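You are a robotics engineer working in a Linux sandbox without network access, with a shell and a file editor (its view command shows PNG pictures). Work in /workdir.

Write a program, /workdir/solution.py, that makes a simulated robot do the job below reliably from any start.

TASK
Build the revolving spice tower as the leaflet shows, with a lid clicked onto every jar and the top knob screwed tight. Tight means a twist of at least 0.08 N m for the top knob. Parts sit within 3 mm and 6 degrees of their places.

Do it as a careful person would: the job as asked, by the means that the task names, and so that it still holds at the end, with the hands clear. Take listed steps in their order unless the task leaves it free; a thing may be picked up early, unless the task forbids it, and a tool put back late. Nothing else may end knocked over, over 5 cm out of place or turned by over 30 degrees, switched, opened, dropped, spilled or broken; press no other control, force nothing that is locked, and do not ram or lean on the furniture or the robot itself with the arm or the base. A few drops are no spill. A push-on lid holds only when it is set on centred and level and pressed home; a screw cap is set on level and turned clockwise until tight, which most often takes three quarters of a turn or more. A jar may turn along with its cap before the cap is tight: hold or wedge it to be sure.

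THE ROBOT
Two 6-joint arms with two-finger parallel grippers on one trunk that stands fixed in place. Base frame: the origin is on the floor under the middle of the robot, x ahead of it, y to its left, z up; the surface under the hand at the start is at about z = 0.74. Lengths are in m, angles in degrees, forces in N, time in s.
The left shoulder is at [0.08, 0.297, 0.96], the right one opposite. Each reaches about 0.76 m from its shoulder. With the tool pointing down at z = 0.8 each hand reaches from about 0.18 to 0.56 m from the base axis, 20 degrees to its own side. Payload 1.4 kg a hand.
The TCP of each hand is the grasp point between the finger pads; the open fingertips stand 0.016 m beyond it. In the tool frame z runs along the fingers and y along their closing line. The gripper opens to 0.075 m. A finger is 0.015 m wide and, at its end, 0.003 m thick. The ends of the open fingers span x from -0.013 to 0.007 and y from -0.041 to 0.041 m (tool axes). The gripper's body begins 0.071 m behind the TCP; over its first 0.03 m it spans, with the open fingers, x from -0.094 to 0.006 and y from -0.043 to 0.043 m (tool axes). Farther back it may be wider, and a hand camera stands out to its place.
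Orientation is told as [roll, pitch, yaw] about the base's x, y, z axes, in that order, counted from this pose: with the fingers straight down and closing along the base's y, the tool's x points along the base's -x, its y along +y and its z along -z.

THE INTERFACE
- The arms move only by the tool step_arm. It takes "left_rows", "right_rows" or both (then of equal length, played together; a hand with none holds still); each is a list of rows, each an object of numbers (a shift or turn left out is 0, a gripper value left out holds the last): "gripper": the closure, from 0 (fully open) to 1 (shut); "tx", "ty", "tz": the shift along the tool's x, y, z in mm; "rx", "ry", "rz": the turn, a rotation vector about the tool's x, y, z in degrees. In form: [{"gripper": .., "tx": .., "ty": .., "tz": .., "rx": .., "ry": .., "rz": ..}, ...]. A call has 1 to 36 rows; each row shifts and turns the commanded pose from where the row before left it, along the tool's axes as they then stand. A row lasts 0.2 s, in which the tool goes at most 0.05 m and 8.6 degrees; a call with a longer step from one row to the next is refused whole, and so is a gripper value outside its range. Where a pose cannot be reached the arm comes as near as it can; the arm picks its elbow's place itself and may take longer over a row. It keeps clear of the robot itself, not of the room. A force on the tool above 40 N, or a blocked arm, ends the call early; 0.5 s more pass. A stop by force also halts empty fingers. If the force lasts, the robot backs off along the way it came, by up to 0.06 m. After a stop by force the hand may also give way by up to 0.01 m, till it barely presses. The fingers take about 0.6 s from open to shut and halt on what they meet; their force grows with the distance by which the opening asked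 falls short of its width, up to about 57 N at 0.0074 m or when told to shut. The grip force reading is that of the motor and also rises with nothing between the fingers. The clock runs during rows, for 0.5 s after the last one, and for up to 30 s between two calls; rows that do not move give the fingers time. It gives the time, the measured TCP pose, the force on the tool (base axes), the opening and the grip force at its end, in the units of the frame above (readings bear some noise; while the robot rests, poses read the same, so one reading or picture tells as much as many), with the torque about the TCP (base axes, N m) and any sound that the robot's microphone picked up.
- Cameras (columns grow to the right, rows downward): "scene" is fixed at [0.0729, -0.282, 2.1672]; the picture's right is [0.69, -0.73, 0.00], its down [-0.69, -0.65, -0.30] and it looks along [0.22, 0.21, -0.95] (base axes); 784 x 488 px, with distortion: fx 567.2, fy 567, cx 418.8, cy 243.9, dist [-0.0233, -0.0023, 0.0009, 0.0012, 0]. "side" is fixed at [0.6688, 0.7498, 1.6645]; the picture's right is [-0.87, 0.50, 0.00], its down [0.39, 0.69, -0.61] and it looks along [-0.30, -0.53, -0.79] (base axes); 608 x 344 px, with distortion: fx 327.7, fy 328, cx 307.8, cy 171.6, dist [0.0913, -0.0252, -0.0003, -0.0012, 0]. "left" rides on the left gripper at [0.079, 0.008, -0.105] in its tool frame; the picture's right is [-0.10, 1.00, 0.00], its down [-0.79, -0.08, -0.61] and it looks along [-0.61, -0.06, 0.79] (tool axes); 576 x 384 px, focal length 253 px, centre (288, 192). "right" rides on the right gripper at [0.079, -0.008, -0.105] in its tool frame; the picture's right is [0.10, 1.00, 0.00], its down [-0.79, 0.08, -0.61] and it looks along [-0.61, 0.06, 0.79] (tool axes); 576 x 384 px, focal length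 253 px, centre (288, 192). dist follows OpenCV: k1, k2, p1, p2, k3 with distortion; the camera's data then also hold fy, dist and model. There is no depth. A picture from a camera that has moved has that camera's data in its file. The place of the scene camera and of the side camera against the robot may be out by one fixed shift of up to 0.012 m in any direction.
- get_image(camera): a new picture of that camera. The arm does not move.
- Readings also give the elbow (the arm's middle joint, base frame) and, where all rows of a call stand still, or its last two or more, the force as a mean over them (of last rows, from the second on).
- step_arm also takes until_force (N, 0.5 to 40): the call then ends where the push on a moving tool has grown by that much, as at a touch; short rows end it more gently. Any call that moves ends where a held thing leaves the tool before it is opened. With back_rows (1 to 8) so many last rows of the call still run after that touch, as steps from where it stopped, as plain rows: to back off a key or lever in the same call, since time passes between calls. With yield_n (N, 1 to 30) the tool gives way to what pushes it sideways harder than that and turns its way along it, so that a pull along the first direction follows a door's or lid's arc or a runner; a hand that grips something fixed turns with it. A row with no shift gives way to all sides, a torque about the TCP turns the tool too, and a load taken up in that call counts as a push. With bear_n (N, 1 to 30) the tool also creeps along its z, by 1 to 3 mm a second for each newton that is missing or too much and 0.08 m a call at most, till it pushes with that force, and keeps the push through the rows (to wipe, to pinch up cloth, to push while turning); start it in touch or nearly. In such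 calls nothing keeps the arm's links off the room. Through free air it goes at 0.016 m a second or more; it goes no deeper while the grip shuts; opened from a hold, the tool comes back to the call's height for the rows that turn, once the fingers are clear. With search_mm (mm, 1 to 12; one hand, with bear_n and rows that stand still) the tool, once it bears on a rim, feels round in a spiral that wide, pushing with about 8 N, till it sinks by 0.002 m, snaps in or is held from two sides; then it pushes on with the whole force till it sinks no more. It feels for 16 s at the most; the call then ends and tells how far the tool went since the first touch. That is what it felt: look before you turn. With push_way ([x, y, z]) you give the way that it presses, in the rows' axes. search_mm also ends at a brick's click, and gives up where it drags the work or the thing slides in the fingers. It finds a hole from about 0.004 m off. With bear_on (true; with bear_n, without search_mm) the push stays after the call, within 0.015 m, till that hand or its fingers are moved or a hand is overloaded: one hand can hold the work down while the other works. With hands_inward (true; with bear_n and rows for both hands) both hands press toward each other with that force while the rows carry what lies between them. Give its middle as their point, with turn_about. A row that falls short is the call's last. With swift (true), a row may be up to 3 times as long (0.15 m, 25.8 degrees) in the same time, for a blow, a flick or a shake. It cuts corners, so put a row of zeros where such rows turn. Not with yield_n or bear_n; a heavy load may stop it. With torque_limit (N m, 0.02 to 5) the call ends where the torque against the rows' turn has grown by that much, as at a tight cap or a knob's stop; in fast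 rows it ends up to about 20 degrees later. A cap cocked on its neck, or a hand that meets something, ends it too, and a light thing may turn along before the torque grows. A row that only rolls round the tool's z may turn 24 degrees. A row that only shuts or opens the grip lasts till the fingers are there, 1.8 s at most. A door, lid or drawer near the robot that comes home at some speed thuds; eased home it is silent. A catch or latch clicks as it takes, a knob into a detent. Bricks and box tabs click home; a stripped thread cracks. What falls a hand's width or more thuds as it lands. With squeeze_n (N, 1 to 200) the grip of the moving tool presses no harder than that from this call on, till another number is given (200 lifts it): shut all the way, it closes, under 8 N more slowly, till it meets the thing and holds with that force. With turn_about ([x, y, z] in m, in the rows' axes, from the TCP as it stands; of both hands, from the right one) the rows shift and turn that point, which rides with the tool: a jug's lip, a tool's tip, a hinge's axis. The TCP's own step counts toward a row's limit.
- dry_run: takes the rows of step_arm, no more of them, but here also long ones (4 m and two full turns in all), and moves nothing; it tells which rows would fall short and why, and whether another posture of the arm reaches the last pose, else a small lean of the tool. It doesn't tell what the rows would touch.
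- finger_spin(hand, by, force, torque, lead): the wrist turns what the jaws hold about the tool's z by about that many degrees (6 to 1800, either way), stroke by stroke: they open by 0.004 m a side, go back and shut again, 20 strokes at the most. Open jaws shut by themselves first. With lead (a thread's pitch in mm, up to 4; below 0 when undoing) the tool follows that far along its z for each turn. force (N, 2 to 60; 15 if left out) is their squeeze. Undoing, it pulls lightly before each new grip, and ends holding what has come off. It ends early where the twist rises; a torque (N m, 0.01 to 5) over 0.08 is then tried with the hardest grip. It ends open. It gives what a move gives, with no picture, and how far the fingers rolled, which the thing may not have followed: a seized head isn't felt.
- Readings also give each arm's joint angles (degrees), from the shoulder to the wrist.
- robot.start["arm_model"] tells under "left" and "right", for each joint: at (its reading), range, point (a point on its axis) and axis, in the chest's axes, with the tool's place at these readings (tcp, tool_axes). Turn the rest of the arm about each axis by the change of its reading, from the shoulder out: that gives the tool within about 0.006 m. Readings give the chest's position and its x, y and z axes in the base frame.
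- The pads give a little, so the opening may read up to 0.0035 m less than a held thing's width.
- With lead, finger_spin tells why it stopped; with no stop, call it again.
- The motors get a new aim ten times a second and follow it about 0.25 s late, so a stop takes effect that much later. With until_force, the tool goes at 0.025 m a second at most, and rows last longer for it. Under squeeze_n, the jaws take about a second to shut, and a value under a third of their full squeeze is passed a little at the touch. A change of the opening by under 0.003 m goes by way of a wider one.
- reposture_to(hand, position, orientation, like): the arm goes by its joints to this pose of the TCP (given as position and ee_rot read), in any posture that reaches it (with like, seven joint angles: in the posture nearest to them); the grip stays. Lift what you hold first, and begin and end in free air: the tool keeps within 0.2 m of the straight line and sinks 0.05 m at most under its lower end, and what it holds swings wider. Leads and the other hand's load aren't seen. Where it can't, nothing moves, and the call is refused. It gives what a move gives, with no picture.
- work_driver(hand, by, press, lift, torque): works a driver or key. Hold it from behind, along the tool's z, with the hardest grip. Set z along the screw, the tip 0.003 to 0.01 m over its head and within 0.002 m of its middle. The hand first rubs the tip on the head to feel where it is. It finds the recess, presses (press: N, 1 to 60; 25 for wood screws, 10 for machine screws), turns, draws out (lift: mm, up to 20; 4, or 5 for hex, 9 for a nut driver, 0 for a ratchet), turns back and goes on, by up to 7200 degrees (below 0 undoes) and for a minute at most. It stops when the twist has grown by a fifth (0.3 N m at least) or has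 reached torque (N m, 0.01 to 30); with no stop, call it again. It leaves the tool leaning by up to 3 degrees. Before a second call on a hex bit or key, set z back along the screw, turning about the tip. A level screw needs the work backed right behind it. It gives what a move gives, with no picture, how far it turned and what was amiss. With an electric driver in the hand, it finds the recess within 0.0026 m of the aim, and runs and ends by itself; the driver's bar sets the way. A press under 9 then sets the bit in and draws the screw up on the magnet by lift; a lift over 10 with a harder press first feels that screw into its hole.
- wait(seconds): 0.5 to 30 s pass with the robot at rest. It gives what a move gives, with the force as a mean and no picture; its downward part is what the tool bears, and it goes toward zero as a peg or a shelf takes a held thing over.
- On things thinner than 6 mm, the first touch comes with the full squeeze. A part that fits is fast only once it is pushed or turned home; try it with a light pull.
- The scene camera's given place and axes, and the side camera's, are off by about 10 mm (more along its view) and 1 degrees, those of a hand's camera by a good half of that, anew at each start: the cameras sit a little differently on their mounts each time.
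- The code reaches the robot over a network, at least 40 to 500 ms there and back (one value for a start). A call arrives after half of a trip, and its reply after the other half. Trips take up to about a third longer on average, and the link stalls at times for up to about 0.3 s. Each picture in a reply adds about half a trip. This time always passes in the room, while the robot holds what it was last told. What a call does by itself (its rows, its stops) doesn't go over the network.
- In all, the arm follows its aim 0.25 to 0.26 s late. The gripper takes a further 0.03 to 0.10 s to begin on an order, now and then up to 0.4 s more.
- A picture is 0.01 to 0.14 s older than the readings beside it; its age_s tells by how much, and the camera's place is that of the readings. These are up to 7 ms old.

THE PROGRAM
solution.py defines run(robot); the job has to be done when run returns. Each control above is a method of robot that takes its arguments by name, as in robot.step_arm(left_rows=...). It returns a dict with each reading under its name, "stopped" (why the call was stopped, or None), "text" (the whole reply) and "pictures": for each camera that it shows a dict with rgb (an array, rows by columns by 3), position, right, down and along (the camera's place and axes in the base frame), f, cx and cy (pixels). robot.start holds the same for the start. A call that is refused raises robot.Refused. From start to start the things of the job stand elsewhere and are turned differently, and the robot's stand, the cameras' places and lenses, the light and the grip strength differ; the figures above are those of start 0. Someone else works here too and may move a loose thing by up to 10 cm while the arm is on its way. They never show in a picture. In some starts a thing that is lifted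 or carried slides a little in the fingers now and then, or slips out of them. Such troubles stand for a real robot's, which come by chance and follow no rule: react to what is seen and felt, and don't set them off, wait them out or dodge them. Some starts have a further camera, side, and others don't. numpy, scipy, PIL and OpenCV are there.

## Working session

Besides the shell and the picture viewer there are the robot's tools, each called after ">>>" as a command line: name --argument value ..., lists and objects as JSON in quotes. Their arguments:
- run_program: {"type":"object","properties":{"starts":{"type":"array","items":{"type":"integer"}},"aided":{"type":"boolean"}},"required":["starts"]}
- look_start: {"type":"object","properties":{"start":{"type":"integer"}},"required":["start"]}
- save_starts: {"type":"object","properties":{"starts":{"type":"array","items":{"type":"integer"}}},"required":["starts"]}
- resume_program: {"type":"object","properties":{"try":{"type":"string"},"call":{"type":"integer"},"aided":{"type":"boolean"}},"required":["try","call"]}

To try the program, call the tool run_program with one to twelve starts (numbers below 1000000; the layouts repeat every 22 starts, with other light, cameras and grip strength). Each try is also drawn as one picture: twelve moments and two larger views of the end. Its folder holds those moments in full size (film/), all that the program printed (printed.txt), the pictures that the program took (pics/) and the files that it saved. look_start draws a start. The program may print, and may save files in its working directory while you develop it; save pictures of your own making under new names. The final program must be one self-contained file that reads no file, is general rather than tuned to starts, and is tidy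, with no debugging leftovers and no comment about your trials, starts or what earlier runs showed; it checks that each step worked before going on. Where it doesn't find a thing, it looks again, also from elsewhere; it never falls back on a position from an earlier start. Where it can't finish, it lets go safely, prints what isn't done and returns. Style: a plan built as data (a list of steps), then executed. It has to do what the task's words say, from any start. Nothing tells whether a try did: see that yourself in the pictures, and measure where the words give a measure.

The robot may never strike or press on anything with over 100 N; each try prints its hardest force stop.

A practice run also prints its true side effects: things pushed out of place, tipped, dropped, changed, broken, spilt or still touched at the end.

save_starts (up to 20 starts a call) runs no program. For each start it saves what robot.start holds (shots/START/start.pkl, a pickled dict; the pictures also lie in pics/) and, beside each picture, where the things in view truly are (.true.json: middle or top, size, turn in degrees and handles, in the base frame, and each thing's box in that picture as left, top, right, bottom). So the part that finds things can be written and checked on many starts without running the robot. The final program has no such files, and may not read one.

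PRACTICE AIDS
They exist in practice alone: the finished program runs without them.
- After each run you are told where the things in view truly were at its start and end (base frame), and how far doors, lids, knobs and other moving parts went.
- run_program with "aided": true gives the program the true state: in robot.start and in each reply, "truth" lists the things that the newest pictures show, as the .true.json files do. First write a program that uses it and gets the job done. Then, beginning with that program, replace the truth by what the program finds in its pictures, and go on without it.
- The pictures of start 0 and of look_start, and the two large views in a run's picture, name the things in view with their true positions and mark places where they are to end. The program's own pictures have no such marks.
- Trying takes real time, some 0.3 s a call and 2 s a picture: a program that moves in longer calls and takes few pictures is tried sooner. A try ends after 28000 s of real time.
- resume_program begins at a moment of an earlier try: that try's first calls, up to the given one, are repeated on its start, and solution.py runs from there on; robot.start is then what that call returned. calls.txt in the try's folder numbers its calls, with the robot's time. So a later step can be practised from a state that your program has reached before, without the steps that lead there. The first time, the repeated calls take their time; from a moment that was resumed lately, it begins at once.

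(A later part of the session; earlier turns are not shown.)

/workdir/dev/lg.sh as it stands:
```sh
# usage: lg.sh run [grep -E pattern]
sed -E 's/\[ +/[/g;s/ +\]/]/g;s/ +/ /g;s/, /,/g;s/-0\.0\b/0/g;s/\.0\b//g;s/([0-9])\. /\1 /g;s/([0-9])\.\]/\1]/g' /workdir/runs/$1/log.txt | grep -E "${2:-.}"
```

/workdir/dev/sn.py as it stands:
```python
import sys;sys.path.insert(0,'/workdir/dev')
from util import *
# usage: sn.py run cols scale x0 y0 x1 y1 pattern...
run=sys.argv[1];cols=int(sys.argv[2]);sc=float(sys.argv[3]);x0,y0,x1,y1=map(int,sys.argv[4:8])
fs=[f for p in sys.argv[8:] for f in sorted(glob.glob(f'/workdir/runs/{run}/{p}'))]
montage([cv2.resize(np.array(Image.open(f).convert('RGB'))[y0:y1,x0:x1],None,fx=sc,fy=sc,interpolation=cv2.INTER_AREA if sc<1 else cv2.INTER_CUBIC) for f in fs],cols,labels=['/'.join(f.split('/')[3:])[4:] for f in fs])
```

```bash
cd /workdir && cat src/vision.py src/calibration.py src/space.py
```

```text
# ---------------------------------------------------------------- pictures

GLINT, CREASE, RIM, PALE_RIM = range(4)
WOOD = np.array([170, 130, 82], np.float32)
EITHER_WAY = np.array([[0.33, 1.0], [0.34, 0.0], [0.33, -1.0]], np.float32)


def sample(image, uv):
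    """Bilinear samples of an image at an array of pixel places."""
    count = np.size(uv) // 2
    places = np.zeros(((count // 256 + 1) * 256, 2), np.float32)
    places[:count] = np.reshape(uv, (-1, 2))
    out = cv2.remap(image, places.clip(-1e4, 1e4).reshape(-1, 256, 2), None, cv2.INTER_LINEAR,
                    borderMode=cv2.BORDER_REPLICATE)
    return out.reshape((-1,) + image.shape[2:])[:count].reshape(np.shape(uv)[:-1] + image.shape[2:])


def ramp(value, low, high):
    return np.clip((value - low) / (high - low), 0, 1)


def wood_gains(images):
    """The gains that give the table's wood its usual colour in a camera's images."""
    pixels = np.vstack([image[::4, ::4].reshape(-1, 3) for image in images])
    red, green, blue = pixels.T
    wood = (red > 1.5 * blue) & (green > 1.15 * blue) & (red > green) & (red > 60)
    return WOOD / np.median(pixels[wood], 0) if wood.sum() > 200 else np.ones(3, np.float32)


def warmth(image):
    return (image[..., 0] - image[..., 2]) / (image[..., 0] + image[..., 2] + 8)


def colour_share(image, colour):
    """From 0 to 1, how surely each pixel is red, brown or yellow; glare changes little in it."""
    red, green, blue = np.moveaxis(image, -1, 0)
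    if colour == "yellow":
        return ramp(green - 1.3 * blue, 34, 52) * (red > green)
    redness = red - 1.8 * green + 0.8 * blue
    vivid = np.maximum(ramp(redness, 52, 78), ramp(redness / (green + 15), 0.9, 1.3))
    return vivid if colour == "red" else ramp(redness / np.minimum(green + 20, 100), 0.08, 0.16) * (1 - vivid)


class View:
    """A picture with the best known pose T of its camera."""

    def __init__(self, camera, picture, gains=1):
        self.camera = camera
        self.image = cv2.GaussianBlur(np.asarray(picture["rgb"], np.float32), (0, 0), 0.6) * gains
        axes = np.array([picture["right"], picture["down"], picture["along"]], float).T
        self.T = self.given = pose(rot(rotvec(axes)), picture["position"])
        self.f = np.array([picture["f"], picture.get("fy", picture["f"])], float)
        self.centre = np.array([picture["cx"], picture["cy"]]) - 0.5
        self.dist = np.asarray(picture["dist"], float) if picture.get("dist") is not None else None
        self.free = np.zeros(self.image.shape[:2], np.float32)
        self.free[3:-3, 3:-3] = 1
        self.patches = None

    @property
    def eye(self):
        return self.T[:3, 3]

    def distort(self, xy):
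        if self.dist is None:
            return xy
        k1, k2, p1, p2, k3 = self.dist
        x, y = xy[..., 0], xy[..., 1]
        r2 = np.minimum(x * x + y * y, 2.0)
        scale = 1 + r2 * (k1 + r2 * (k2 + r2 * k3))
        return np.stack([x * scale + 2 * p1 * x * y + p2 * (r2 + 2 * x * x),
                         y * scale + 2 * p2 * x * y + p1 * (r2 + 2 * y * y)], -1)

    def project(self, points):
        p = (np.asarray(points) - self.eye) @ self.T[:3, :3]
        return self.distort(p[..., :2] / np.maximum(p[..., 2:], 1e-3)) * self.f + self.centre

    def rays(self, uv):
        seen = (np.asarray(uv, float) - self.centre) / self.f
        xy = seen
        for _ in range(5):
            xy = xy + seen - self.distort(xy)
        return unit(np.concatenate([xy, np.ones_like(xy[..., :1])], -1) @ self.T[:3, :3].T)

    def on_plane(self, uv, z):
        ray = self.rays(uv)
        return self.eye + ray * (z - self.eye[2]) / np.minimum(ray[..., 2:], -1e-3)

    def shows(self, uv):
        return sample(self.free, uv) > 0.99

    def cover(self, corners):
        """Marks what lies behind the hull of these points as not shown."""
        hull = cv2.convexHull(self.project(corners).clip(-1e4, 1e4).round().astype(np.int32))
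        cv2.fillConvexPoly(self.free, hull, 0)
        cv2.polylines(self.free, [hull], True, 0, 5)

    def normals(self, points, tangents):
        """Pixel places of edge points, and the normals to the left of their tangents."""
        uv = self.project(points)
        along = unit(self.project(points + 1e-5 * tangents) - uv)
        return uv, np.stack([along[..., 1], -along[..., 0]], -1)

    def slopes(self, points, normals):
        """How many pixels an edge moves along its normal for a metre along each base axis."""
        uv = self.project(points)
        return np.stack([((self.project(points + 1e-6 * e) - uv) * normals).sum(-1) for e in np.eye(3)], -1) * 1e6


def hidden(shape, T, points, eye, pad=-0.0003):
    """Which of the points the part hides from the eye."""
    back = inverse(T)
    p = apply(back, points)[:, None, :]
    d = apply(back, eye) - p
    x, y, outer, inner, bottom, top = shape.tubes.T
    rise = np.where(np.abs(d[..., 2]) < 1e-9, 1e-9, d[..., 2])
    ta, tb = (bottom - pad - p[..., 2]) / rise, (top + pad - p[..., 2]) / rise
    t0, t1 = np.maximum(np.minimum(ta, tb), 0), np.minimum(np.maximum(ta, tb), 1)
    px, py, dx, dy = p[..., 0] - x, p[..., 1] - y, d[..., 0], d[..., 1]
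    nearest = np.clip(-(px * dx + py * dy) / (dx * dx + dy * dy + 1e-12), t0, t1)
    r0, r1, least = (np.hypot(px + t * dx, py + t * dy) for t in (t0, t1, nearest))
    return ((t0 < t1) & (least < outer + pad) & (np.maximum(r0, r1) > inner - pad)).any(1)


def outline(shape, T, view, spacing=3.0):
    """The part's visible edges: points and tangents in its own frame, and the kind of each.

    On the silhouette (RIM, or PALE_RIM where the part has no telling colour) View.normals point outward.
    """
    eye = apply(inverse(T), view.eye)
    step = spacing * np.linalg.norm(eye - UP * shape.height / 2) / view.f[0]
    points, tangents, tags = [], [], []

    def circle(x, y, radius, z, tag):
        a = np.linspace(0, 2 * np.pi, int(np.clip(2 * np.pi * radius / step, 12, 120)), endpoint=False)
        points.append(np.stack([x + radius * np.cos(a), y + radius * np.sin(a), z + 0 * a], 1))
        tangents.append(np.stack([-np.sin(a), np.cos(a), 0 * a], 1))
        tags.append(np.full(len(a), tag))

    glinting = len(shape.glints) > 0 and T[2, 2] > 0.8 and unit(eye - UP * shape.height)[2] > 0.3
    for k, (x, y, outer, inner, bottom, top) in enumerate(shape.tubes):
        for j, (radius, z) in enumerate(((outer, top), (outer, bottom), (inner, top), (inner, bottom))):
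            if radius > 0 and not (glinting and z > 0.01):
                circle(x, y, radius, z, 10 * k + j)
        away = math.hypot(eye[0] - x, eye[1] - y)
        if away > outer:
            count = int((top - bottom) * away / math.hypot(away, eye[2] - top) / step)
            z = bottom + (top - bottom) * (np.arange(count) + 0.5) / max(count, 1)
            for side in (-1, 1):
                a = math.atan2(eye[1] - y, eye[0] - x) + side * math.acos(outer / away)
                points.append(np.stack([x + outer * math.cos(a) + 0 * z, y + outer * math.sin(a) + 0 * z, z], 1))
                tangents.append(np.tile(UP, (count, 1)))
                tags.append(np.full(count, 10 * k + 4))
    for k, (radius, z) in enumerate(shape.glints if glinting else ()):
        circle(0, 0, radius, z, -1 - k)
    points, tangents, tags = np.vstack(points), np.vstack(tangents), np.concatenate(tags)
    keep = ~hidden(shape, np.eye(4), points + np.outer(tags < 0, UP * MM), eye)
    points, tangents, tags = points[keep], tangents[keep], tags[keep]
    aside = unit(np.cross(tangents, points - eye)) * step / spacing
    left, right = (hidden(shape, np.eye(4), eye + 3 * (points + s * aside - eye), eye, 0) for s in (1, -1))
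    tangents[left & ~right] *= -1
    kinds = np.select([tags < 0, left == right, points[:, 2] < shape.painted], [GLINT, CREASE, RIM], PALE_RIM)
    keep = (kinds != CREASE) | (len(shape.glints) == 0)
    return points[keep], tangents[keep], kinds[keep]


def edge_contrast(view, uv, normals, kinds, tint):
    """How plainly the picture shows each edge at these pixel places, in grey levels."""
    contrast = np.zeros(uv.shape[:-1], np.float32)
    glint = kinds == GLINT
    at, across = uv[..., ~glint, :], normals[~glint]
    drop = sample(view.image, at - across) - sample(view.image, at + across)
    either = drop @ EITHER_WAY
    contrast[..., ~glint] = np.where(kinds[~glint] == RIM, drop @ tint, np.hypot(either[..., 0], either[..., 1]))
    if glint.any():
        at, across = uv[..., glint, :], 2.2 * normals[glint]
        inner, middle, outer = (sample(view.image, at + k * across) @ tint for k in (-1, 0, 1))
        contrast[..., glint] = 1.5 * (middle - (inner + outer) / 2 - 0.3 * np.abs(inner - outer))
    return contrast


def find_edges(view, uv, normals, kinds, tint, reach):
    """The offset along each normal to the likeliest edge, and that edge's contrast."""
    offsets = np.arange(-reach, reach + 0.01, 0.5)
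    contrast = edge_contrast(view, uv + offsets[:, None, None] * normals, normals, kinds, tint).T
    middle = contrast[:, 1:-1]
    peaks = (middle >= contrast[:, :-2]) & (middle > contrast[:, 2:])
    liking = np.sqrt(np.maximum(middle, 0)) * peaks * np.exp(-(offsets[1:-1] / reach) ** 2)
    rows, best = np.arange(len(uv)), liking.argmax(1) + 1
    a, b, c = (contrast[rows, best + k] for k in (-1, 0, 1))
    offset = offsets[best] + 0.25 * np.clip((a - c) / np.minimum(a - 2 * b + c, -1e-6), -1, 1)
    return offset, np.where(liking.max(1) > 0, b, 0)

# ---------------------------------------------------------------- where a hand truly is

STIFFNESS = np.array([80.0, 80, 80, 10, 10, 10])
LINK_MASS = np.array([1.2, 0.85, 0.45, 1.0]) * np.array(
    [[1, 1, 1, 1], [1, 1, 1, 1], [0, 1, 1, 1], [0, 0, 1, 1], [0, 0, 0, 1], [0, 0, 0, 1]])
FULL_GAP, PAD = 0.075, np.array([0, 0, 0.009])

# Edges of the open left gripper that its camera sees: both ends, in mm along the tool's axes.
FINGER_EDGES = MM * np.array([
    (5.7, -39.6, 15.9, 5.5, -38.5, 15.9), (5.6, -44.5, -7.9, 5.7, -40.6, 13.6),
    (5.6, -62.4, -52.0, 5.8, -47.2, -16.3), (5.6, -62.8, -59.2, 5.5, -62.9, -55.1),
    (-41.0, -62.1, -61.3, 3.2, -62.2, -61.3), (-8.9, -37.3, 12.4, -43.4, -39.4, -24.8),
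    (2.5, -38.0, 17.1, -4.7, -37.6, 16.0), (5.5, 38.5, 16.0, 5.8, 39.6, 15.9),
    (5.6, 40.7, 13.4, 5.6, 44.4, -6.9), (5.7, 46.5, -14.6, 5.6, 59.8, -46.0),
    (4.2, 62.0, -50.9, 3.8, 62.3, -65.4), (-0.6, 63.0, -68.1, -38.5, 63.1, -68.0),
    (-42.8, 39.3, -24.5, -8.4, 37.3, 12.7), (-3.6, 37.6, 16.3, 2.7, 37.9, 17.0),
    (6.2, 7.5, -63.1, 6.2, 20.7, -63.1), (1.7, 2.2, -68.0, 1.9, 2.0, -64.1),
    (-1.5, -20.4, -69.5, -1.4, -4.1, -69.6)]).reshape(-1, 2, 3)
FINGER_CORNERS = MM * np.array([(6, 0, 17), (6, 4, 17), (-8, 0, 14), (-8, 4, 14), (6, 26, -52),
                                (6, 26, -70), (6, 0, -70), (-90, 0, -70), (-90, 26, -70)])
PALM_CORNERS = MM * np.array([(7, 63, -62), (7, -63, -62), (7, 63, -130), (7, -63, -130)])


def gravity(hand, q):
    """The torque of the arm's own weight on each joint."""
    tool, points, axes = chain(hand, q)
    centres = np.vstack([(points[1:4] + points[2:5]) / 2, points[4] + tool[:3, :3] @ (0.015, 0, 0.05)])
    levers = LINK_MASS @ centres - LINK_MASS.sum(1)[:, None] * points
    return 9.81 * (levers[:, 0] * axes[:, 1] - levers[:, 1] * axes[:, 0])


class Calibration:
    """How an arm differs from its readings: joint zeros, sag, play, the shoulder's seat, the tool's length."""

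    USUAL = np.r_[np.radians([0, 0, 0, 0, 0, 0, 0, .05, .015, .19, .81, .38, .15, .04, .02, .09, .08, .13]),
                  0, 0, 0, 0, 0, 0, .0006, 0, -.0012]
    SPREAD = np.r_[np.radians([1, 1, 1, 2.5, 1.5, 2, .01, .02, .02, .1, .2, .3, .05, .03, .03, .05, .05, .08]),
                   .008, .008, .008, .01, .012, .0001, .0005, .0005, .001]

    def __init__(self, hand, mount):
        self.hand, self.mount = hand, mount
        self.values = self.USUAL.copy()

    def seat(self, values):
        turn = rot(values[21:24])
        return pose(turn, values[18:21] + shoulder(self.hand) - turn @ shoulder(self.hand))

    def bend(self, q, drive, values):
        torque = gravity(self.hand, q) - drive
        return values[:6] + values[6:12] * torque + values[12:18] * np.tanh(torque / 0.3)

    def tool(self, q, drive=0.0, values=None):
        """The true tool pose at the motor angles q, where the motors pull with drive beyond the arm's weight."""
        values = self.values if values is None else values
        bent = q + self.bend(q, drive, values)
        return self.seat(values) @ chain(self.hand, bent)[0] @ pose(None, values[24:])

    def joints(self, T, margin=0.0):
        """The motor angles that put the true tool at T, or None."""
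        bent = solve_joints(self.hand, inverse(self.seat(self.values)) @ T @ pose(None, -self.values[24:]), -0.1)
        if bent is None:
            return None
        q = bent - self.bend(bent - self.values[:6], 0.0, self.values)
        return q if min(spare(q).min(), spare(bent).min()) > margin else None

    def fit_mount(self, views):
        """Places the camera on the hand by the outline of the open fingers."""
        view = copy.copy(views[0])
        view.image = 100 * np.log(np.mean([v.image for v in views], 0) + 15)
        view.T = self.mount
        ends = FINGER_EDGES * (1, SIDE[self.hand], 1)
        counts = np.clip(np.linalg.norm(view.project(ends[:, 1]) - view.project(ends[:, 0]), axis=1) / 5, 2, 10)
        points = np.vstack([np.linspace(a, b, int(n)) for (a, b), n in zip(ends, counts)])
        tangents = np.repeat(unit(ends[:, 1] - ends[:, 0]) * SIDE[self.hand], counts.astype(int), 0)
        normals = view.normals(points, tangents)[1]
        grey, shift = view.image @ GREY, np.zeros(3)
        for step, count, width in ((0.002, 10, 5), (0.0007, 4, 2.5)):
            shifts = shift + grid(*[np.arange(-count, count + 1) * step] * 3)
            uv = view.project(points - shifts[:, None])
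            rise = sample(grey, uv + width * normals) - sample(grey, uv - width * normals)
            shift = shifts[rise.clip(-30, 40).mean(1).argmax()]
        view.T = shifted(self.mount, shift)
        view.image = np.mean([v.image for v in views], 0)
        prior = 1 / np.array([0.006] * 3 + [0.008] * 3) ** 2
        for reach in (7, 7, 5, 5, 4, 3, 3, 3):
            uv, normals = view.normals(points, tangents)
            offset, contrast = find_edges(view, uv, normals, np.full(len(uv), RIM), -GREY, reach)
            weight = view.shows(uv) * (contrast > 8) / (1 + (4 * offset / reach) ** 2) / 0.3 ** 2
            slope = view.slopes(points, normals)
            J = -np.c_[slope, np.cross(points - view.eye, slope)]
            view.T = nudged(view.T, np.linalg.solve(J.T * weight @ J + np.diag(prior),
                                                    J.T * weight @ offset - prior * difference(view.T, self.mount)))
        self.mount = view.T

    def cover_hand(self, view, gap):
        tool = view.T @ inverse(self.mount)
        for side in (-1, 1):
            view.cover(apply(tool, (FINGER_CORNERS + (0, gap / 2, 0)) * (1, side, 1)))
        view.cover(apply(tool, PALM_CORNERS))

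# ---------------------------------------------------------------- keeping clear

JOINT_MARGIN = math.radians(3)
CHEST_CORNER, SHOULDER_RADIUS, SHOULDER_TOP = np.array([0.171, 0.435, 0.863]), 0.068, 1.025


def finger_balls():
    """Balls (x, y, z, radius) that fill a finger whose inner face is at y = 0."""
    balls = []
    for z in (14.5, 11, 7, 3, -2, -7, -13, -20, -28, -37, -47, -58):
        radius = np.interp(z, (-52, -16, -8, 14), (25, 10, 7, 3)) / 2
        back = np.interp(z, (-70, 12, 16), (-88, -9, -5))
        xs = np.linspace(back + radius, 6 - radius, int((6 - back) / max(1.3 * radius, 4)) + 1)
        balls += [(x, radius, z, radius) for x in xs]
    return np.array(balls) * MM


FINGER_BALLS = finger_balls()
PALM_BALLS = MM * np.vstack([grid(np.linspace(-87, -1, 10), np.linspace(-36, 36, 9), [-71], [7]),
                             grid([-74, -44, -14], [-25, 0, 25], [-92], [20]), grid([-44], [0], [-125, -166], [42])])
CAMERA_BALLS = MM * np.vstack([(89, 8, -121, 15), np.linspace((79, 8, -105, 20), (0, 0, -110, 12), 5)])


def part_balls(shape):
    """Points on a part's outside, as balls without size."""
    rings = [(x, y, outer, z) for x, y, outer, _, bottom, top in shape.tubes
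             for z in np.linspace(bottom, top, 2 + int((top - bottom) / 0.015))]
    return np.array([(x + r * math.cos(a), y + r * math.sin(a), z, 0) for x, y, r, z in rings
                     for a in np.linspace(0, 2 * np.pi, 8 + int(r / 0.003), endpoint=False)])


def moved_balls(T, balls):
    return np.hstack([apply(T, balls[:, :3]), balls[:, 3:]])


def hand_balls(hand, gap):
    finger = FINGER_BALLS + (0, gap / 2, 0, 0)
    return np.vstack([finger, finger * (1, -1, 1, 1), PALM_BALLS, CAMERA_BALLS * (1, SIDE[hand], 1, 1)])


def room_from_chest(hand, q, balls):
    """How far the hand is from where the robot itself would halt it."""
    x, y, z = apply(chain(hand, q)[0], balls[:, :3]).T
    box = np.array([x, np.abs(y), z]) - CHEST_CORNER[:, None]
    column = np.array([np.hypot(x - 0.065, np.abs(y) - 0.3) - SHOULDER_RADIUS, z - SHOULDER_TOP])
    return min((np.linalg.norm(np.maximum(beyond, 0), axis=0) - balls[:, 3]).min() for beyond in (box, column))


def distance_to(part, points):
    local = apply(inverse(part.T), points)[:, None]
    x, y, outer, inner, bottom, top = part.shape.tubes.T
    radial = np.hypot(local[..., 0] - x, local[..., 1] - y)
    aside = np.maximum(radial - outer, np.where(inner > 0, inner, -1) - radial)
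    above = np.maximum(local[..., 2] - top, bottom - local[..., 2])
    return (np.hypot(np.maximum(aside, 0), np.maximum(above, 0)) + np.minimum(np.maximum(aside, above), 0)).min(1)


class Space:
    """The room that the table, the leaflet and these parts leave to an arm."""

    def __init__(self, site, parts):
        self.site, self.parts = site, list(parts)
        self.middles = np.array([part.middle for part in self.parts]).reshape(-1, 3)
        self.sizes = np.array([math.hypot(part.shape.radius, part.shape.height / 2) for part in self.parts])

    def headroom(self, balls):
        """The least distance from the balls to the table and the mat."""
        points = balls[:, :3]
        distances = [np.where(inside > 0, points[:, 2] - level, np.hypot(inside, np.maximum(points[:, 2] - level, 0)))
                     for inside, level in ((self.site.behind_front(points), TABLE_Z), (self.site.mat.depth(points), MAT_Z))]
        return (np.minimum(*distances) - balls[:, 3]).min()

    def room(self, balls, enough=0.04):
        """The least distance from the balls to the leaflet and the parts."""
        points, radii = balls[:, :3], balls[:, 3]
        x, y, z = apply(inverse(self.site.leaflet), points).T
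        back, height = LEAFLET_PROFILE[1]
        distances = [np.max([(z * back - x * height) / math.hypot(back, height), -x, np.abs(y) - LEAFLET_HALF, z - height], 0)]
        low, high = (points - radii[:, None]).min(0), (points + radii[:, None]).max(0)
        near = np.linalg.norm(self.middles - self.middles.clip(low, high), axis=1) < self.sizes + enough
        distances += [distance_to(self.parts[k], points) for k in np.nonzero(near)[0]]
        return min(enough, (np.min(distances, 0) - radii).min())

    def body(self, arm, q, balls):
        """The hand's balls and those of the forearm, where they are at these joint angles."""
        values = arm.calibration.values
        joints = apply(arm.calibration.seat(values), chain(arm.hand, q + values[:6])[1])
        forearm = np.hstack([np.linspace(joints[2], joints[3], 6), np.full((6, 1), 0.042)])
        return np.vstack([moved_balls(arm.calibration.tool(q), balls), forearm])

    def clearance(self, arm, q, balls):
        body = self.body(arm, q, balls)
        return min(self.room(body), self.headroom(body), room_from_chest(arm.hand, q, balls) + 0.005)

    def route(self, arm, goal, balls, margin=0.025):
        """Joint angles through which the arm gets to the goal without touching anything."""
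        ends = [arm.q, goal]
        nodes = ends + [q for end in ends for q in retreats(arm.hand, end) if self.clearance(arm, q, balls) > margin]
        room = [min(margin, self.clearance(arm, q, balls) - 0.003) for q in ends] + [margin] * len(nodes)
        lengths = np.array([[np.linalg.norm((a - b) * (5, 4, 4, 2.5, 2, 1)) + 0.5 for a in nodes] for b in nodes])
        clear = set()
        while True:
            previous = dijkstra(lengths, indices=0, return_predecessors=True)[1]
            if previous[1] < 0:
                raise Trouble(f"there is no free way for the {arm.hand} arm")
            way = [1]
            while way[0]:
                way.insert(0, previous[way[0]])
            for i, j in (leg for leg in zip(way, way[1:]) if leg not in clear):
                shares = np.linspace(0, 1, 3 + int(lengths[i, j] / 0.2))[1:-1]
                needed = np.minimum(margin, np.minimum(room[i] + 0.02 * shares * lengths[i, j],
                                                       room[j] + 0.02 * (1 - shares) * lengths[i, j]))
                if any(self.clearance(arm, nodes[i] + share * (nodes[j] - nodes[i]), balls) < need
                       for share, need in zip(shares, needed)):
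                    lengths[i, j] = lengths[j, i] = 0
                    break
                clear.add((i, j))
            else:
                return [nodes[k] for k in way[1:]]


def retreats(hand, q):
    """Joint angles with the tool raised, or drawn toward the shoulder, from where it is at q."""
    T = chain(hand, q)[0]
    inward = unit((shoulder(hand) - T[:3, 3]) * (1, 1, 0))
    poses = (shifted(T, UP * up + inward * back) for up in (0.02, 0.05, 0.1, 0.16, 0.24) for back in (-0.05, 0, 0.06, 0.14))
    raised = [q - np.radians([turn, lift, 0, 0, 0, 0]) for lift, turn in ((12, 0), (25, 0), (25, 20), (25, -20), (45, 0))]
    return ([q for q in (solve_joints(hand, T, JOINT_MARGIN) for T in poses) if q is not None]
            + [q for q in raised if q[1] > JOINT_LOW[1] + JOINT_MARGIN])
```

```bash
cd /workdir && ls runs/016_start22 runs/016_start23 runs/016_start32; for s in 22 23 32; do echo == $s; bash dev/lg.sh 016_start$s | sed -n '/saved p06/,$p' | head -48; done
```

```text
runs/016_start22:
calls.txt
film
film.png
lag.pkl
log.txt
p01.pkl
p02.pkl
p03.pkl
p04.pkl
p05.pkl
p06.pkl
pics
printed.txt
s0124_above_large_carousel.jpg
s0124_slid.jpg
s0158_placed_large_carousel.jpg
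s0179_above_large_jar.jpg
s0195_placed_large_jar.jpg
s0212_revolved.jpg
s0230_above_large_jar.jpg
s0230_slid.jpg
s0247_placed_large_jar.jpg
s0264_revolved.jpg
s0296_above_large_jar.jpg
s0313_placed_large_jar.jpg
s0331_revolved.jpg
s0349_above_large_jar.jpg
s0366_placed_large_jar.jpg
s0394_above_red_lid.jpg
s0415_above_red_lid.jpg
s0435_above_red_lid.jpg
solution.py

runs/016_start23:
calls.txt
film
film.png
lag.pkl
log.txt
p01.pkl
p02.pkl
p03.pkl
p04.pkl
p05.pkl
p06.pkl
pics
printed.txt
s0109_above_large_carousel.jpg
s0146_placed_large_carousel.jpg
s0161_above_large_jar.jpg
s0175_placed_large_jar.jpg
s0192_revolved.jpg
s0211_above_large_jar.jpg
s0225_placed_large_jar.jpg
s0241_revolved.jpg
s0260_above_large_jar.jpg
s0274_placed_large_jar.jpg
s0284_hover.jpg
s0322_revolved.jpg
s0345_above_large_jar.jpg
s0358_placed_large_jar.jpg
s0376_above_red_lid.jpg
s0394_above_red_lid.jpg
s0411_above_red_lid.jpg
solution.py

runs/016_start32:
calls.txt
film
film.png
lag.pkl
log.txt
p01.pkl
p02.pkl
p03.pkl
p04.pkl
p05.pkl
p06.pkl
pics
printed.txt
s0106_above_large_carousel.jpg
s0139_placed_large_carousel.jpg
s0158_above_large_jar.jpg
s0171_placed_large_jar.jpg
s0188_revolved.jpg
s0207_above_large_jar.jpg
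s0220_placed_large_jar.jpg
s0237_revolved.jpg
s0259_hover.jpg
s0277_above_large_jar.jpg
s0277_slid.jpg
s0297_placed_large_jar.jpg
s0345_revolved.jpg
s0374_revolved.jpg
s0388_above_large_jar.jpg
s0399_above_large_jar.jpg
s0412_placed_large_jar.jpg
s0432_above_red_lid.jpg
s0441_above_red_lid.jpg
s0459_above_red_lid.jpg
s0476_above_red_lid.jpg
s0492_above_red_lid.jpg
s0503_above_red_lid.jpg
s0514_above_red_lid.jpg
s0526_above_red_lid.jpg
s0537_above_red_lid.jpg
search0323.pkl
solution.py
== 22
366 === saved p06 call 154
366 plan red lid [0.47 0.39 0.75] [-0 0 1] 2.84 [('left',40,40,40)]
384 hover red lid 0.92 [-2.13 -0.91 1.21]
386 descend [[-0.6,0.6,-0.6]]
388 grip 45.4 46
394 held 0.786 [-4.3 -0.1 3.1 -0.5 0.2 0.1]
394 tower 0.73 [-1.6 -0.5 0.6 -0.7 -0.1 -0.1]
399 descend [[0.3,1.2,0.4]]
401 hook 0.29 [6.3 1.16 3.15] [-1.74 0.38 0.82]
404 on [2.25 0.25 12.7] []
406 press 6 [2.28 -1.37 12.44] []
408 press 12 [1.08 -1.76 11.28] []
409 press 18 [-0.42 0.03 10.77] []
409 EXTRA {'stops so far': 1,'stopped in row 3 (left hand)': 'the arm was blocked; the commanded pose is now the measured one'}
411 TEXT [] [21.94 19.52 122.63 -4.08 78.29 -10.29]
411 EXTRA {'stops so far': 1}
412 TROUBLE the left arm was stopped: stopped in row 3 (left hand): the arm was blocked; the commanded pose is now the measured one 13 ['proceed','click_on','bear','play']
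412 EXTRA {'stops so far': 1}
415 held 0.791 [-1.3 -0.1 0.6 0.4 4.6 -0]
415 tower 0.712 [0.4 -0.2 0.2 0.4 0.4 -0.1]
415 EXTRA {'stops so far': 1}
417 EXTRA {'stops so far': 1}
420 descend [[-0.2,0.1,-0.1]]
420 EXTRA {'stops so far': 1}
422 hook 0.36 [5.78 0.13 3.05] [-3.41 -1.19 -0.16]
422 EXTRA {'stops so far': 1}
425 on [0.55 -0.79 11.1] []
425 EXTRA {'stops so far': 1}
426 press 6 [-0.01 -0.65 10.71] []
426 EXTRA {'stops so far': 1}
428 press 12 [-0.91 -0.42 9.72] []
428 EXTRA {'stops so far': 1}
429 press 18 [-1.46 -1.35 9.78] []
429 EXTRA {'stops so far': 2,'stopped in row 3 (left hand)': 'the arm was blocked; the commanded pose is now the measured one'}
431 TEXT [] [23.2 18.01 127.61 -12.59 83.09 -2.91]
431 EXTRA {'stops so far': 2}
432 TROUBLE the left arm was stopped: stopped in row 3 (left hand): the arm was blocked; the commanded pose is now the measured one 13 ['proceed','click_on','bear','play']
432 EXTRA {'stops so far': 2}
435 held 0.839 [-4.2 -0.1 1.8 0.1 1.4 0]
435 tower 0.7 [0.2 -0.3 -0.5 0.1 -0.2 1.2]
435 EXTRA {'stops so far': 2}
438 EXTRA {'stops so far': 2}
440 descend [[-3,1.9,0]]
440 EXTRA {'stops so far': 2}
442 hook 0.37 [2.98 1.86 3.23] [-0.98 0.32 2.21]
442 EXTRA {'stops so far': 2}
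445 on [3.65 0.06 13.03] []
445 EXTRA {'stops so far': 2}
== 23
358 === saved p06 call 168
358 plan red lid [0.35 0.53 0.74] [0 0 1] 2.853 [('left',40,40,40)]
366 hover red lid 0.905 [-1.12 0.52 0.51]
368 descend [[-1.5,-0.8,-1.2]]
370 grip 44.6 46
376 held 0.869 [-6.5 0.3 3.5 -0.2 1 0.1]
376 tower 0.582 [0.2 -0.9 -0.6 -0.1 -0.2 0.1]
381 descend [[0.2,0.6,1.9]]
382 hook 0.3 [6.16 0.59 4.72] [-1.8 0.46 1.93]
385 on [2.34 -0.01 12.93] []
386 press 6 [2.82 -0.79 12.92] []
388 press 12 [2.36 -2.11 12.01] []
389 press 18 [1.41 -2.54 12.1] []
389 EXTRA {'stops so far': 1,'stopped in row 3 (left hand)': 'the arm was blocked; the commanded pose is now the measured one'}
391 TEXT [] [22.07 18.78 123.39 -5.71 77.71 -11.11]
391 EXTRA {'stops so far': 1}
391 TROUBLE the left arm was stopped: stopped in row 3 (left hand): the arm was blocked; the commanded pose is now the measured one 13 ['proceed','click_on','bear','play']
391 EXTRA {'stops so far': 1}
394 held 0.831 [-1.1 -0.1 0.5 -0 0.6 0]
394 tower 0.529 [-0.1 -0.4 0.1 0.1 0.1 1]
394 EXTRA {'stops so far': 1}
396 EXTRA {'stops so far': 1}
398 descend [[-0.6,0.4,1.2]]
398 EXTRA {'stops so far': 1}
399 hook 0.32 [5.42 0.4 4.06] [-0.11 -0.2 2.18]
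399 EXTRA {'stops so far': 1}
402 on [2.99 -0.19 12.22] []
402 EXTRA {'stops so far': 1}
403 press 6 [3.3 -0.75 11.96] []
403 EXTRA {'stops so far': 1}
405 press 12 [3.08 -0.3 11.49] []
405 EXTRA {'stops so far': 1}
406 press 18 [2.88 -0.84 11.84] []
406 EXTRA {'stops so far': 2,'stopped in row 3 (left hand)': 'the arm was blocked; the commanded pose is now the measured one'}
408 TEXT [] [22.52 19.19 123 -6.2 78.59 -10.3]
408 EXTRA {'stops so far': 2}
408 TROUBLE the left arm was stopped: stopped in row 3 (left hand): the arm was blocked; the commanded pose is now the measured one 13 ['proceed','click_on','bear','play']
408 EXTRA {'stops so far': 2}
411 held 0.783 [-0.1 -0.1 0 -0 0.5 0]
411 tower 0.542 [-0.2 -0.1 -0.4 0.1 0 1.1]
411 EXTRA {'stops so far': 2}
412 EXTRA {'stops so far': 2}
415 descend [[0,0.5,-0.2]]
415 EXTRA {'stops so far': 2}
416 hook 0.32 [6.01 0.53 2.67] [1.12 0.3 1.47]
416 EXTRA {'stops so far': 2}
419 on [3.32 2.02 12.35] []
419 EXTRA {'stops so far': 2}
== 32
412 === saved p06 call 196
412 plan red lid [0.48 0.55 0.74] [0 0 1] 2.878 [('left',40,40,40)]
421 hover red lid 0.914 [-0.99 1.56 0.7]
423 descend [[-0.8,-0.2,-0.2]]
425 grip 44.8 46
432 held 0.819 [-1.4 0.1 1.2 0 -0.8 -0]
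432 tower 0.741 [0.1 1.2 0.1 0.2 0.1 0.1]
436 descend [[0.5,-1.2,0]]
438 hook 0.27 [6.49 -1.18 2.62] [-4.23 -0.26 -0.97]
441 held 0.87 [-2.6 0 1.7 -0.5 1 0.1]
441 tower 0.703 [0.6 0.2 0.4 -0.3 -0.7 -0.2]
445 descend [[0.3,1,-0.1]]
448 hook 0.3 [6.27 0.96 2.69] [2.16 -0.31 0.75] [0.82 -1.16 0.6]
451 on [3.2 -0.49 12.04] []
452 press 6 [3.02 -1.91 12.32] []
453 press 12 [2.31 -1.34 12.14] []
454 press 18 [1.03 -0 11.37] []
455 press 24 [-2.35 2.49 6.24] []
459 held 0.851 [-3.2 0.1 0.8 0.2 2.6 -0]
459 tower 0.668 [0.5 0.3 -0.6 0.1 0.6 0.1]
463 descend [[-0.9,-0.5,-0.6]]
464 hook 0.33 [5.05 -0.46 2.37] [1.13 0.14 1.44]
467 on [3.37 -0.75 12.4] []
468 press 6 [3.43 -0.33 12.49] []
469 press 12 [3.28 1.44 12.25] []
471 press 18 [2.33 0.68 12.22] []
471 EXTRA {'stops so far': 1,'stopped in row 3 (left hand)': 'the arm was blocked; the commanded pose is now the measured one'}
472 TEXT ["left hand out of reach,approached as far as the arm can: row 3 (row 3: the arm would meet the robot's body; short by 0.014 m and 2 degrees)"] [27.3 9.59 137.77 -9.61 99.1 10.41]
472 EXTRA {'stops so far': 1}
473 TROUBLE the left arm was stopped: stopped in row 3 (left hand): the arm was blocked; the commanded pose is now the measured one 13 ['proceed','click_on','bear','play']
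473 EXTRA {'stops so far': 1}
476 held 0.801 [-1.6 -0.5 0.5 -0.2 1.5 0.1]
476 tower 0.706 [-0.4 0 0.1 0.2 0.2 -0.7]
476 EXTRA {'stops so far': 1}
477 EXTRA {'stops so far': 1}
479 descend [[-1.3,0.7,-0.5]]
479 EXTRA {'stops so far': 1}
481 hook 0.33 [4.73 0.73 2.46] [1.64 -1.56 1.27]
481 EXTRA {'stops so far': 1}
484 on [3.05 -1.84 12.13] []
484 EXTRA {'stops so far': 1}
485 press 6 [3.3 -0.39 12.13] []
485 EXTRA {'stops so far': 1}
486 press 12 [2.5 0.5 11.78] []
486 EXTRA {'stops so far': 1}
487 press 18 [2.57 1.48 12.06] []
487 EXTRA {'stops so far': 1}
488 TEXT ["left hand out of reach,approached as far as the arm can: row 2 (row 2: the arm would meet the robot's body; short by 0.005 m and 1 degrees)"] [29.08 10.49 138.17 -8.02 104.31 16.41]
```

```bash
cd /workdir && python dev/sn.py '016_start2[23]' 3 0.9 300 100 900 700 's*above_red_lid.jpg' && sed -n 1,90p dev/exp5.py
```

```text
rng=np.random.default_rng(abs(hash(os.getcwd()))%1000)
def choose(b,part,goal,lift,spins=None,leans=range(0,66,4)):
    best=None
    for arm in b.arms.values():
        for g in grasps(part.shape,leans):
            if best and g.cost>best[0]: continue
            up=part.axis*(part.shape.height-GRIPS[part.shape][0][1]*MM+.025)
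            r=find_reach(arm,b.space(),part.T,g,up,(.018,.01))
            if not r: continue
            s=find_reach(arm,b.space(part),goal,g,UP*lift,(.01,),spins)
            if s and (not best or g.cost+r.cost+s.cost<best[0]): best=(g.cost+r.cost+s.cost,r,s)
    return best
def pick(b,part,r):
    arm=r.arm;arm.fingers(r.gap);b.go(arm,arm.joints(r.above))
    v=b.look(arm);T0=part.T;sc=fit_pose(part,[v],b.parts,(.003,.003,.0005,FIRM,FIRM,.02 if len(part.shape.pockets) else FIRM));DEBUG('hover',part.shape.name,sc,(part.T-T0)[:3,3]*1e3)
    T=shifted(r.T,(part.T-T0)[:3,3]);near=shifted(T,(r.above-r.T)[:3,3]*.15)
    arm.glide(near);arm.settle(T,.0012,tries=3)
    before=arm.T;arm.fingers(0)
    arm.held=part;arm.hold=inverse(before)@part.T;arm.hold[1,3]=(inverse(T)@part.T)[1,3]
    arm.glide(r.above);inhand(b,arm,'lift')
def frame(arm): return rot_z(math.atan2(-arm.T[0,1],arm.T[1,1]))
def inhand(b,arm,name,snap=True):
    part=arm.held;v=b.look(arm);T0=part.T
    sc=fit_pose(part,[v],b.parts,(.002,.0005,.002,.01,.1,.01),(8,5,3,2.5),arm.T@pose(None,PAD));d=difference(part.T,T0);R=frame(arm)
    DEBUG('inhand',name,sc,d[:3]@R*1e3,np.degrees(d[3:]@R));arm.hold=inverse(arm.T)@part.T
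    return v
def restack(b):
    for _ in range(3):
        for p in b.parts:
            if p.base: p.T=p.base.T@p.seat
def tower(b,arm,v,tier,name=None):
    T0=tier.T;riders=[p for p in b.parts if p.base is tier and tier.shape is not FOOT]
    if tier.shape is FOOT: sc=fit_pose(tier,[v],b.parts,(.0015,.0015,.001,FIRM,FIRM,FIRM),(6,4,3,2.5))
    else:
        sc=fit_pose(tier,[v],b.parts,(.003,.003,.001,.01,.01,.1),(10,7,5,4,3,2.5),riders=riders);tier.base.T[:2,3]=tier.place[:2];tier.seat=inverse(tier.base.T)@tier.T
    restack(b);d=difference(tier.T,T0);R=frame(arm)
    DEBUG('tower',sc,d[:3]@R*1e3,np.degrees(d[3:]@R),'z',tier.place[2],'tilt',np.degrees(tier.axis@R)[:2])
    if name: SNAP(v,[tier,*riders]+([arm.held] if arm.held else []),name)
def level(arm,s,goal):
    P=upright(s.T@arm.hold);P[:3,3]=goal[:3,3];return P@inverse(arm.hold)
def where(arm,goal): return ((arm.T@arm.hold)[:3,3]-goal[:3,3])@frame(arm)*1e3
def release(b,s,base,seat):
    arm=s.arm;arm.relax();arm.fingers(s.gap);p=arm.held;p.base=base;p.seat=pose(upright(inverse(base.T)@arm.T@arm.hold)[:3,:3],seat[:3,3]);restack(b);arm.held=None;arm.glide(shifted(arm.T,(s.above-s.T)[:3,3]),.015)
def trials(b,s,base,seat,tier,entry,n,deep):
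    arm=s.arm;b.go(arm,arm.joints(s.above))
    for k in range(n+5):
        v=inhand(b,arm,'above');tower(b,arm,v,tier,'hover' if k<2 else None);goal=base.T@seat;T=level(arm,s,goal)
        off=frame(arm)@np.r_[rng.uniform(-.004,.004),rng.uniform(-.003,.003),0]*(0<k<n);sway=.0015*(k%2==0 or k>=n);T=shifted(T,off)
        top=shifted(T,UP*(entry+.003));arm.glide(shifted(top,UP*.003));arm.settle(top,.001,arm.hold[:3,3],2);w0=where(arm,goal)
        low=shifted(T,UP*(entry-.005));arm.feel(top,low,.0007 if sway else .002,sway);w1=where(arm,goal);w2=None
        if w1[2]<entry*1e3-.5: arm.feel(low,shifted(T,UP*(entry-deep)),.0012 if sway else .002,sway/2);w2=where(arm,goal)
        DEBUG('TRIAL',arm.held.shape.name,'lean',round(math.degrees(s.grasp.lean)),'sway',sway*1e3,(off@frame(arm)*1e3)[:2].round(1),w0.round(1),w1.round(1),None if w2 is None else w2.round(1))
        if k>=n and w2 is not None and w2[2]<entry*1e3-4: return goal,T
        arm.glide(shifted(arm.T,UP*(entry+.022-where(arm,goal)[2]/1e3)),.006)
    raise Trouble('not in')
def thread(b,s,foot,seat):
    arm=s.arm;b.go(arm,arm.joints(s.above));v=inhand(b,arm,'above');tower(b,arm,v,foot,'rod');T=level(arm,s,foot.T)
    at=lambda z:shifted(T,UP*z)
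    arm.glide(at(.186));arm.settle(at(.182),.001,arm.hold[:3,3],3);arm.feel(at(.182),at(.17),.003);DEBUG('ROD 170',where(arm,foot.T))
    for k in range(4):
        z=where(arm,foot.T)[2]/1e3
        if z<.159: break
        arm.feel(at(z),at(z-.01),.0008,.001+.0003*k);DEBUG('ROD',z*1e3-10,where(arm,foot.T))
    arm.fingers(0,5)
    for k in range(10):
        z=where(arm,foot.T)[2]/1e3
        if z<seat[2,3]+.004: break
        to=max(z-.04,seat[2,3]-.002);arm.feel(at(z),at(to),.004,.0008);DEBUG('ROD',to*1e3,where(arm,foot.T),arm.gap*1e3,b.link.reply[arm.hand+'_finger_force'])
    inhand(b,arm,'down');release(b,s,foot,seat)
def run(robot):
    b=Bench(Counter(robot));_B.append(b)
    try:
        b.survey();SAVE(b,'survey')
        of=lambda sh:[p for p in b.parts if p.shape is sh and p.axis[2]>.99]
        foot,car=of(FOOT)[0],of(LARGE_CAROUSEL)[0];seat=pose(None,UP*.018)
        c,r,s=choose(b,car,foot.T@seat,.18,np.radians(np.arange(0,360,7.5)));DEBUG('plan',r.arm.hand,math.degrees(r.grasp.lean),c)
        pick(b,car,r);thread(b,s,foot,seat);TRUTH(b,'foot','large car');arm=s.arm
        b.go(arm,viewpoint(arm,b.space(),foot.place));tower(b,arm,b.look(arm),car,'car');SAVE(b,'car')
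        leans=range(int(rng.choice([12,24,36])),60,4)
        opts=[(o,j,g) for j in of(LARGE_JAR)[:2] for k in car.shape.pockets if (o:=choose(b,j,car.T@(g:=pose(None,(k[0],k[1],.004))),.07,None,leans))]
        (c,r,s),jar,seat=min(opts,key=lambda o:o[0][0]);DEBUG('plan',r.arm.hand,math.degrees(r.grasp.lean),c,len(opts))
        pick(b,jar,r);trials(b,s,car,seat,car,.011,10,.013);release(b,s,car,seat);TRUTH(b,'large',near=foot.place);tower(b,s.arm,b.look(s.arm),car,'jar in');SAVE(b,'jar')
        seat=pose(None,UP*.0445)
        (c,r,s),lid=min([(o,j) for j in of(LARGE_LID) if (o:=choose(b,j,jar.T@seat,.04,None,leans))],key=lambda o:o[0][0]);DEBUG('plan',r.arm.hand,math.degrees(r.grasp.lean),c)
        pick(b,lid,r);goal,T=trials(b,s,jar,seat,car,.0105,10,.011);SAVE(b,'lid',goal=goal);arm=s.arm;q=arm.q;p=(arm.T@arm.hold)[:3,3];w0=where(arm,goal);TRUTH(b,'large spice',near=foot.place)
        for F in (3,6,10,14,19,24,30):
            arm.play(list(np.linspace(arm.aim,q+arm.bias+arm.pushing(q,p,-UP*F),4)[1:]));DEBUG('press',F,where(arm,goal),b.link.reply[arm.hand+'_force'])
            if np.linalg.norm(where(arm,goal)-w0)>10 or b.link.reply.get('heard'): break
        arm.play(list(np.linspace(arm.aim,arm.q+arm.bias,5)[1:]));inhand(b,arm,'pressed');release(b,s,jar,seat);TRUTH(b,'large',near=foot.place);tower(b,arm,b.look(arm),car,'lid on')
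    except Exception: DEBUG(traceback.format_exc())
```

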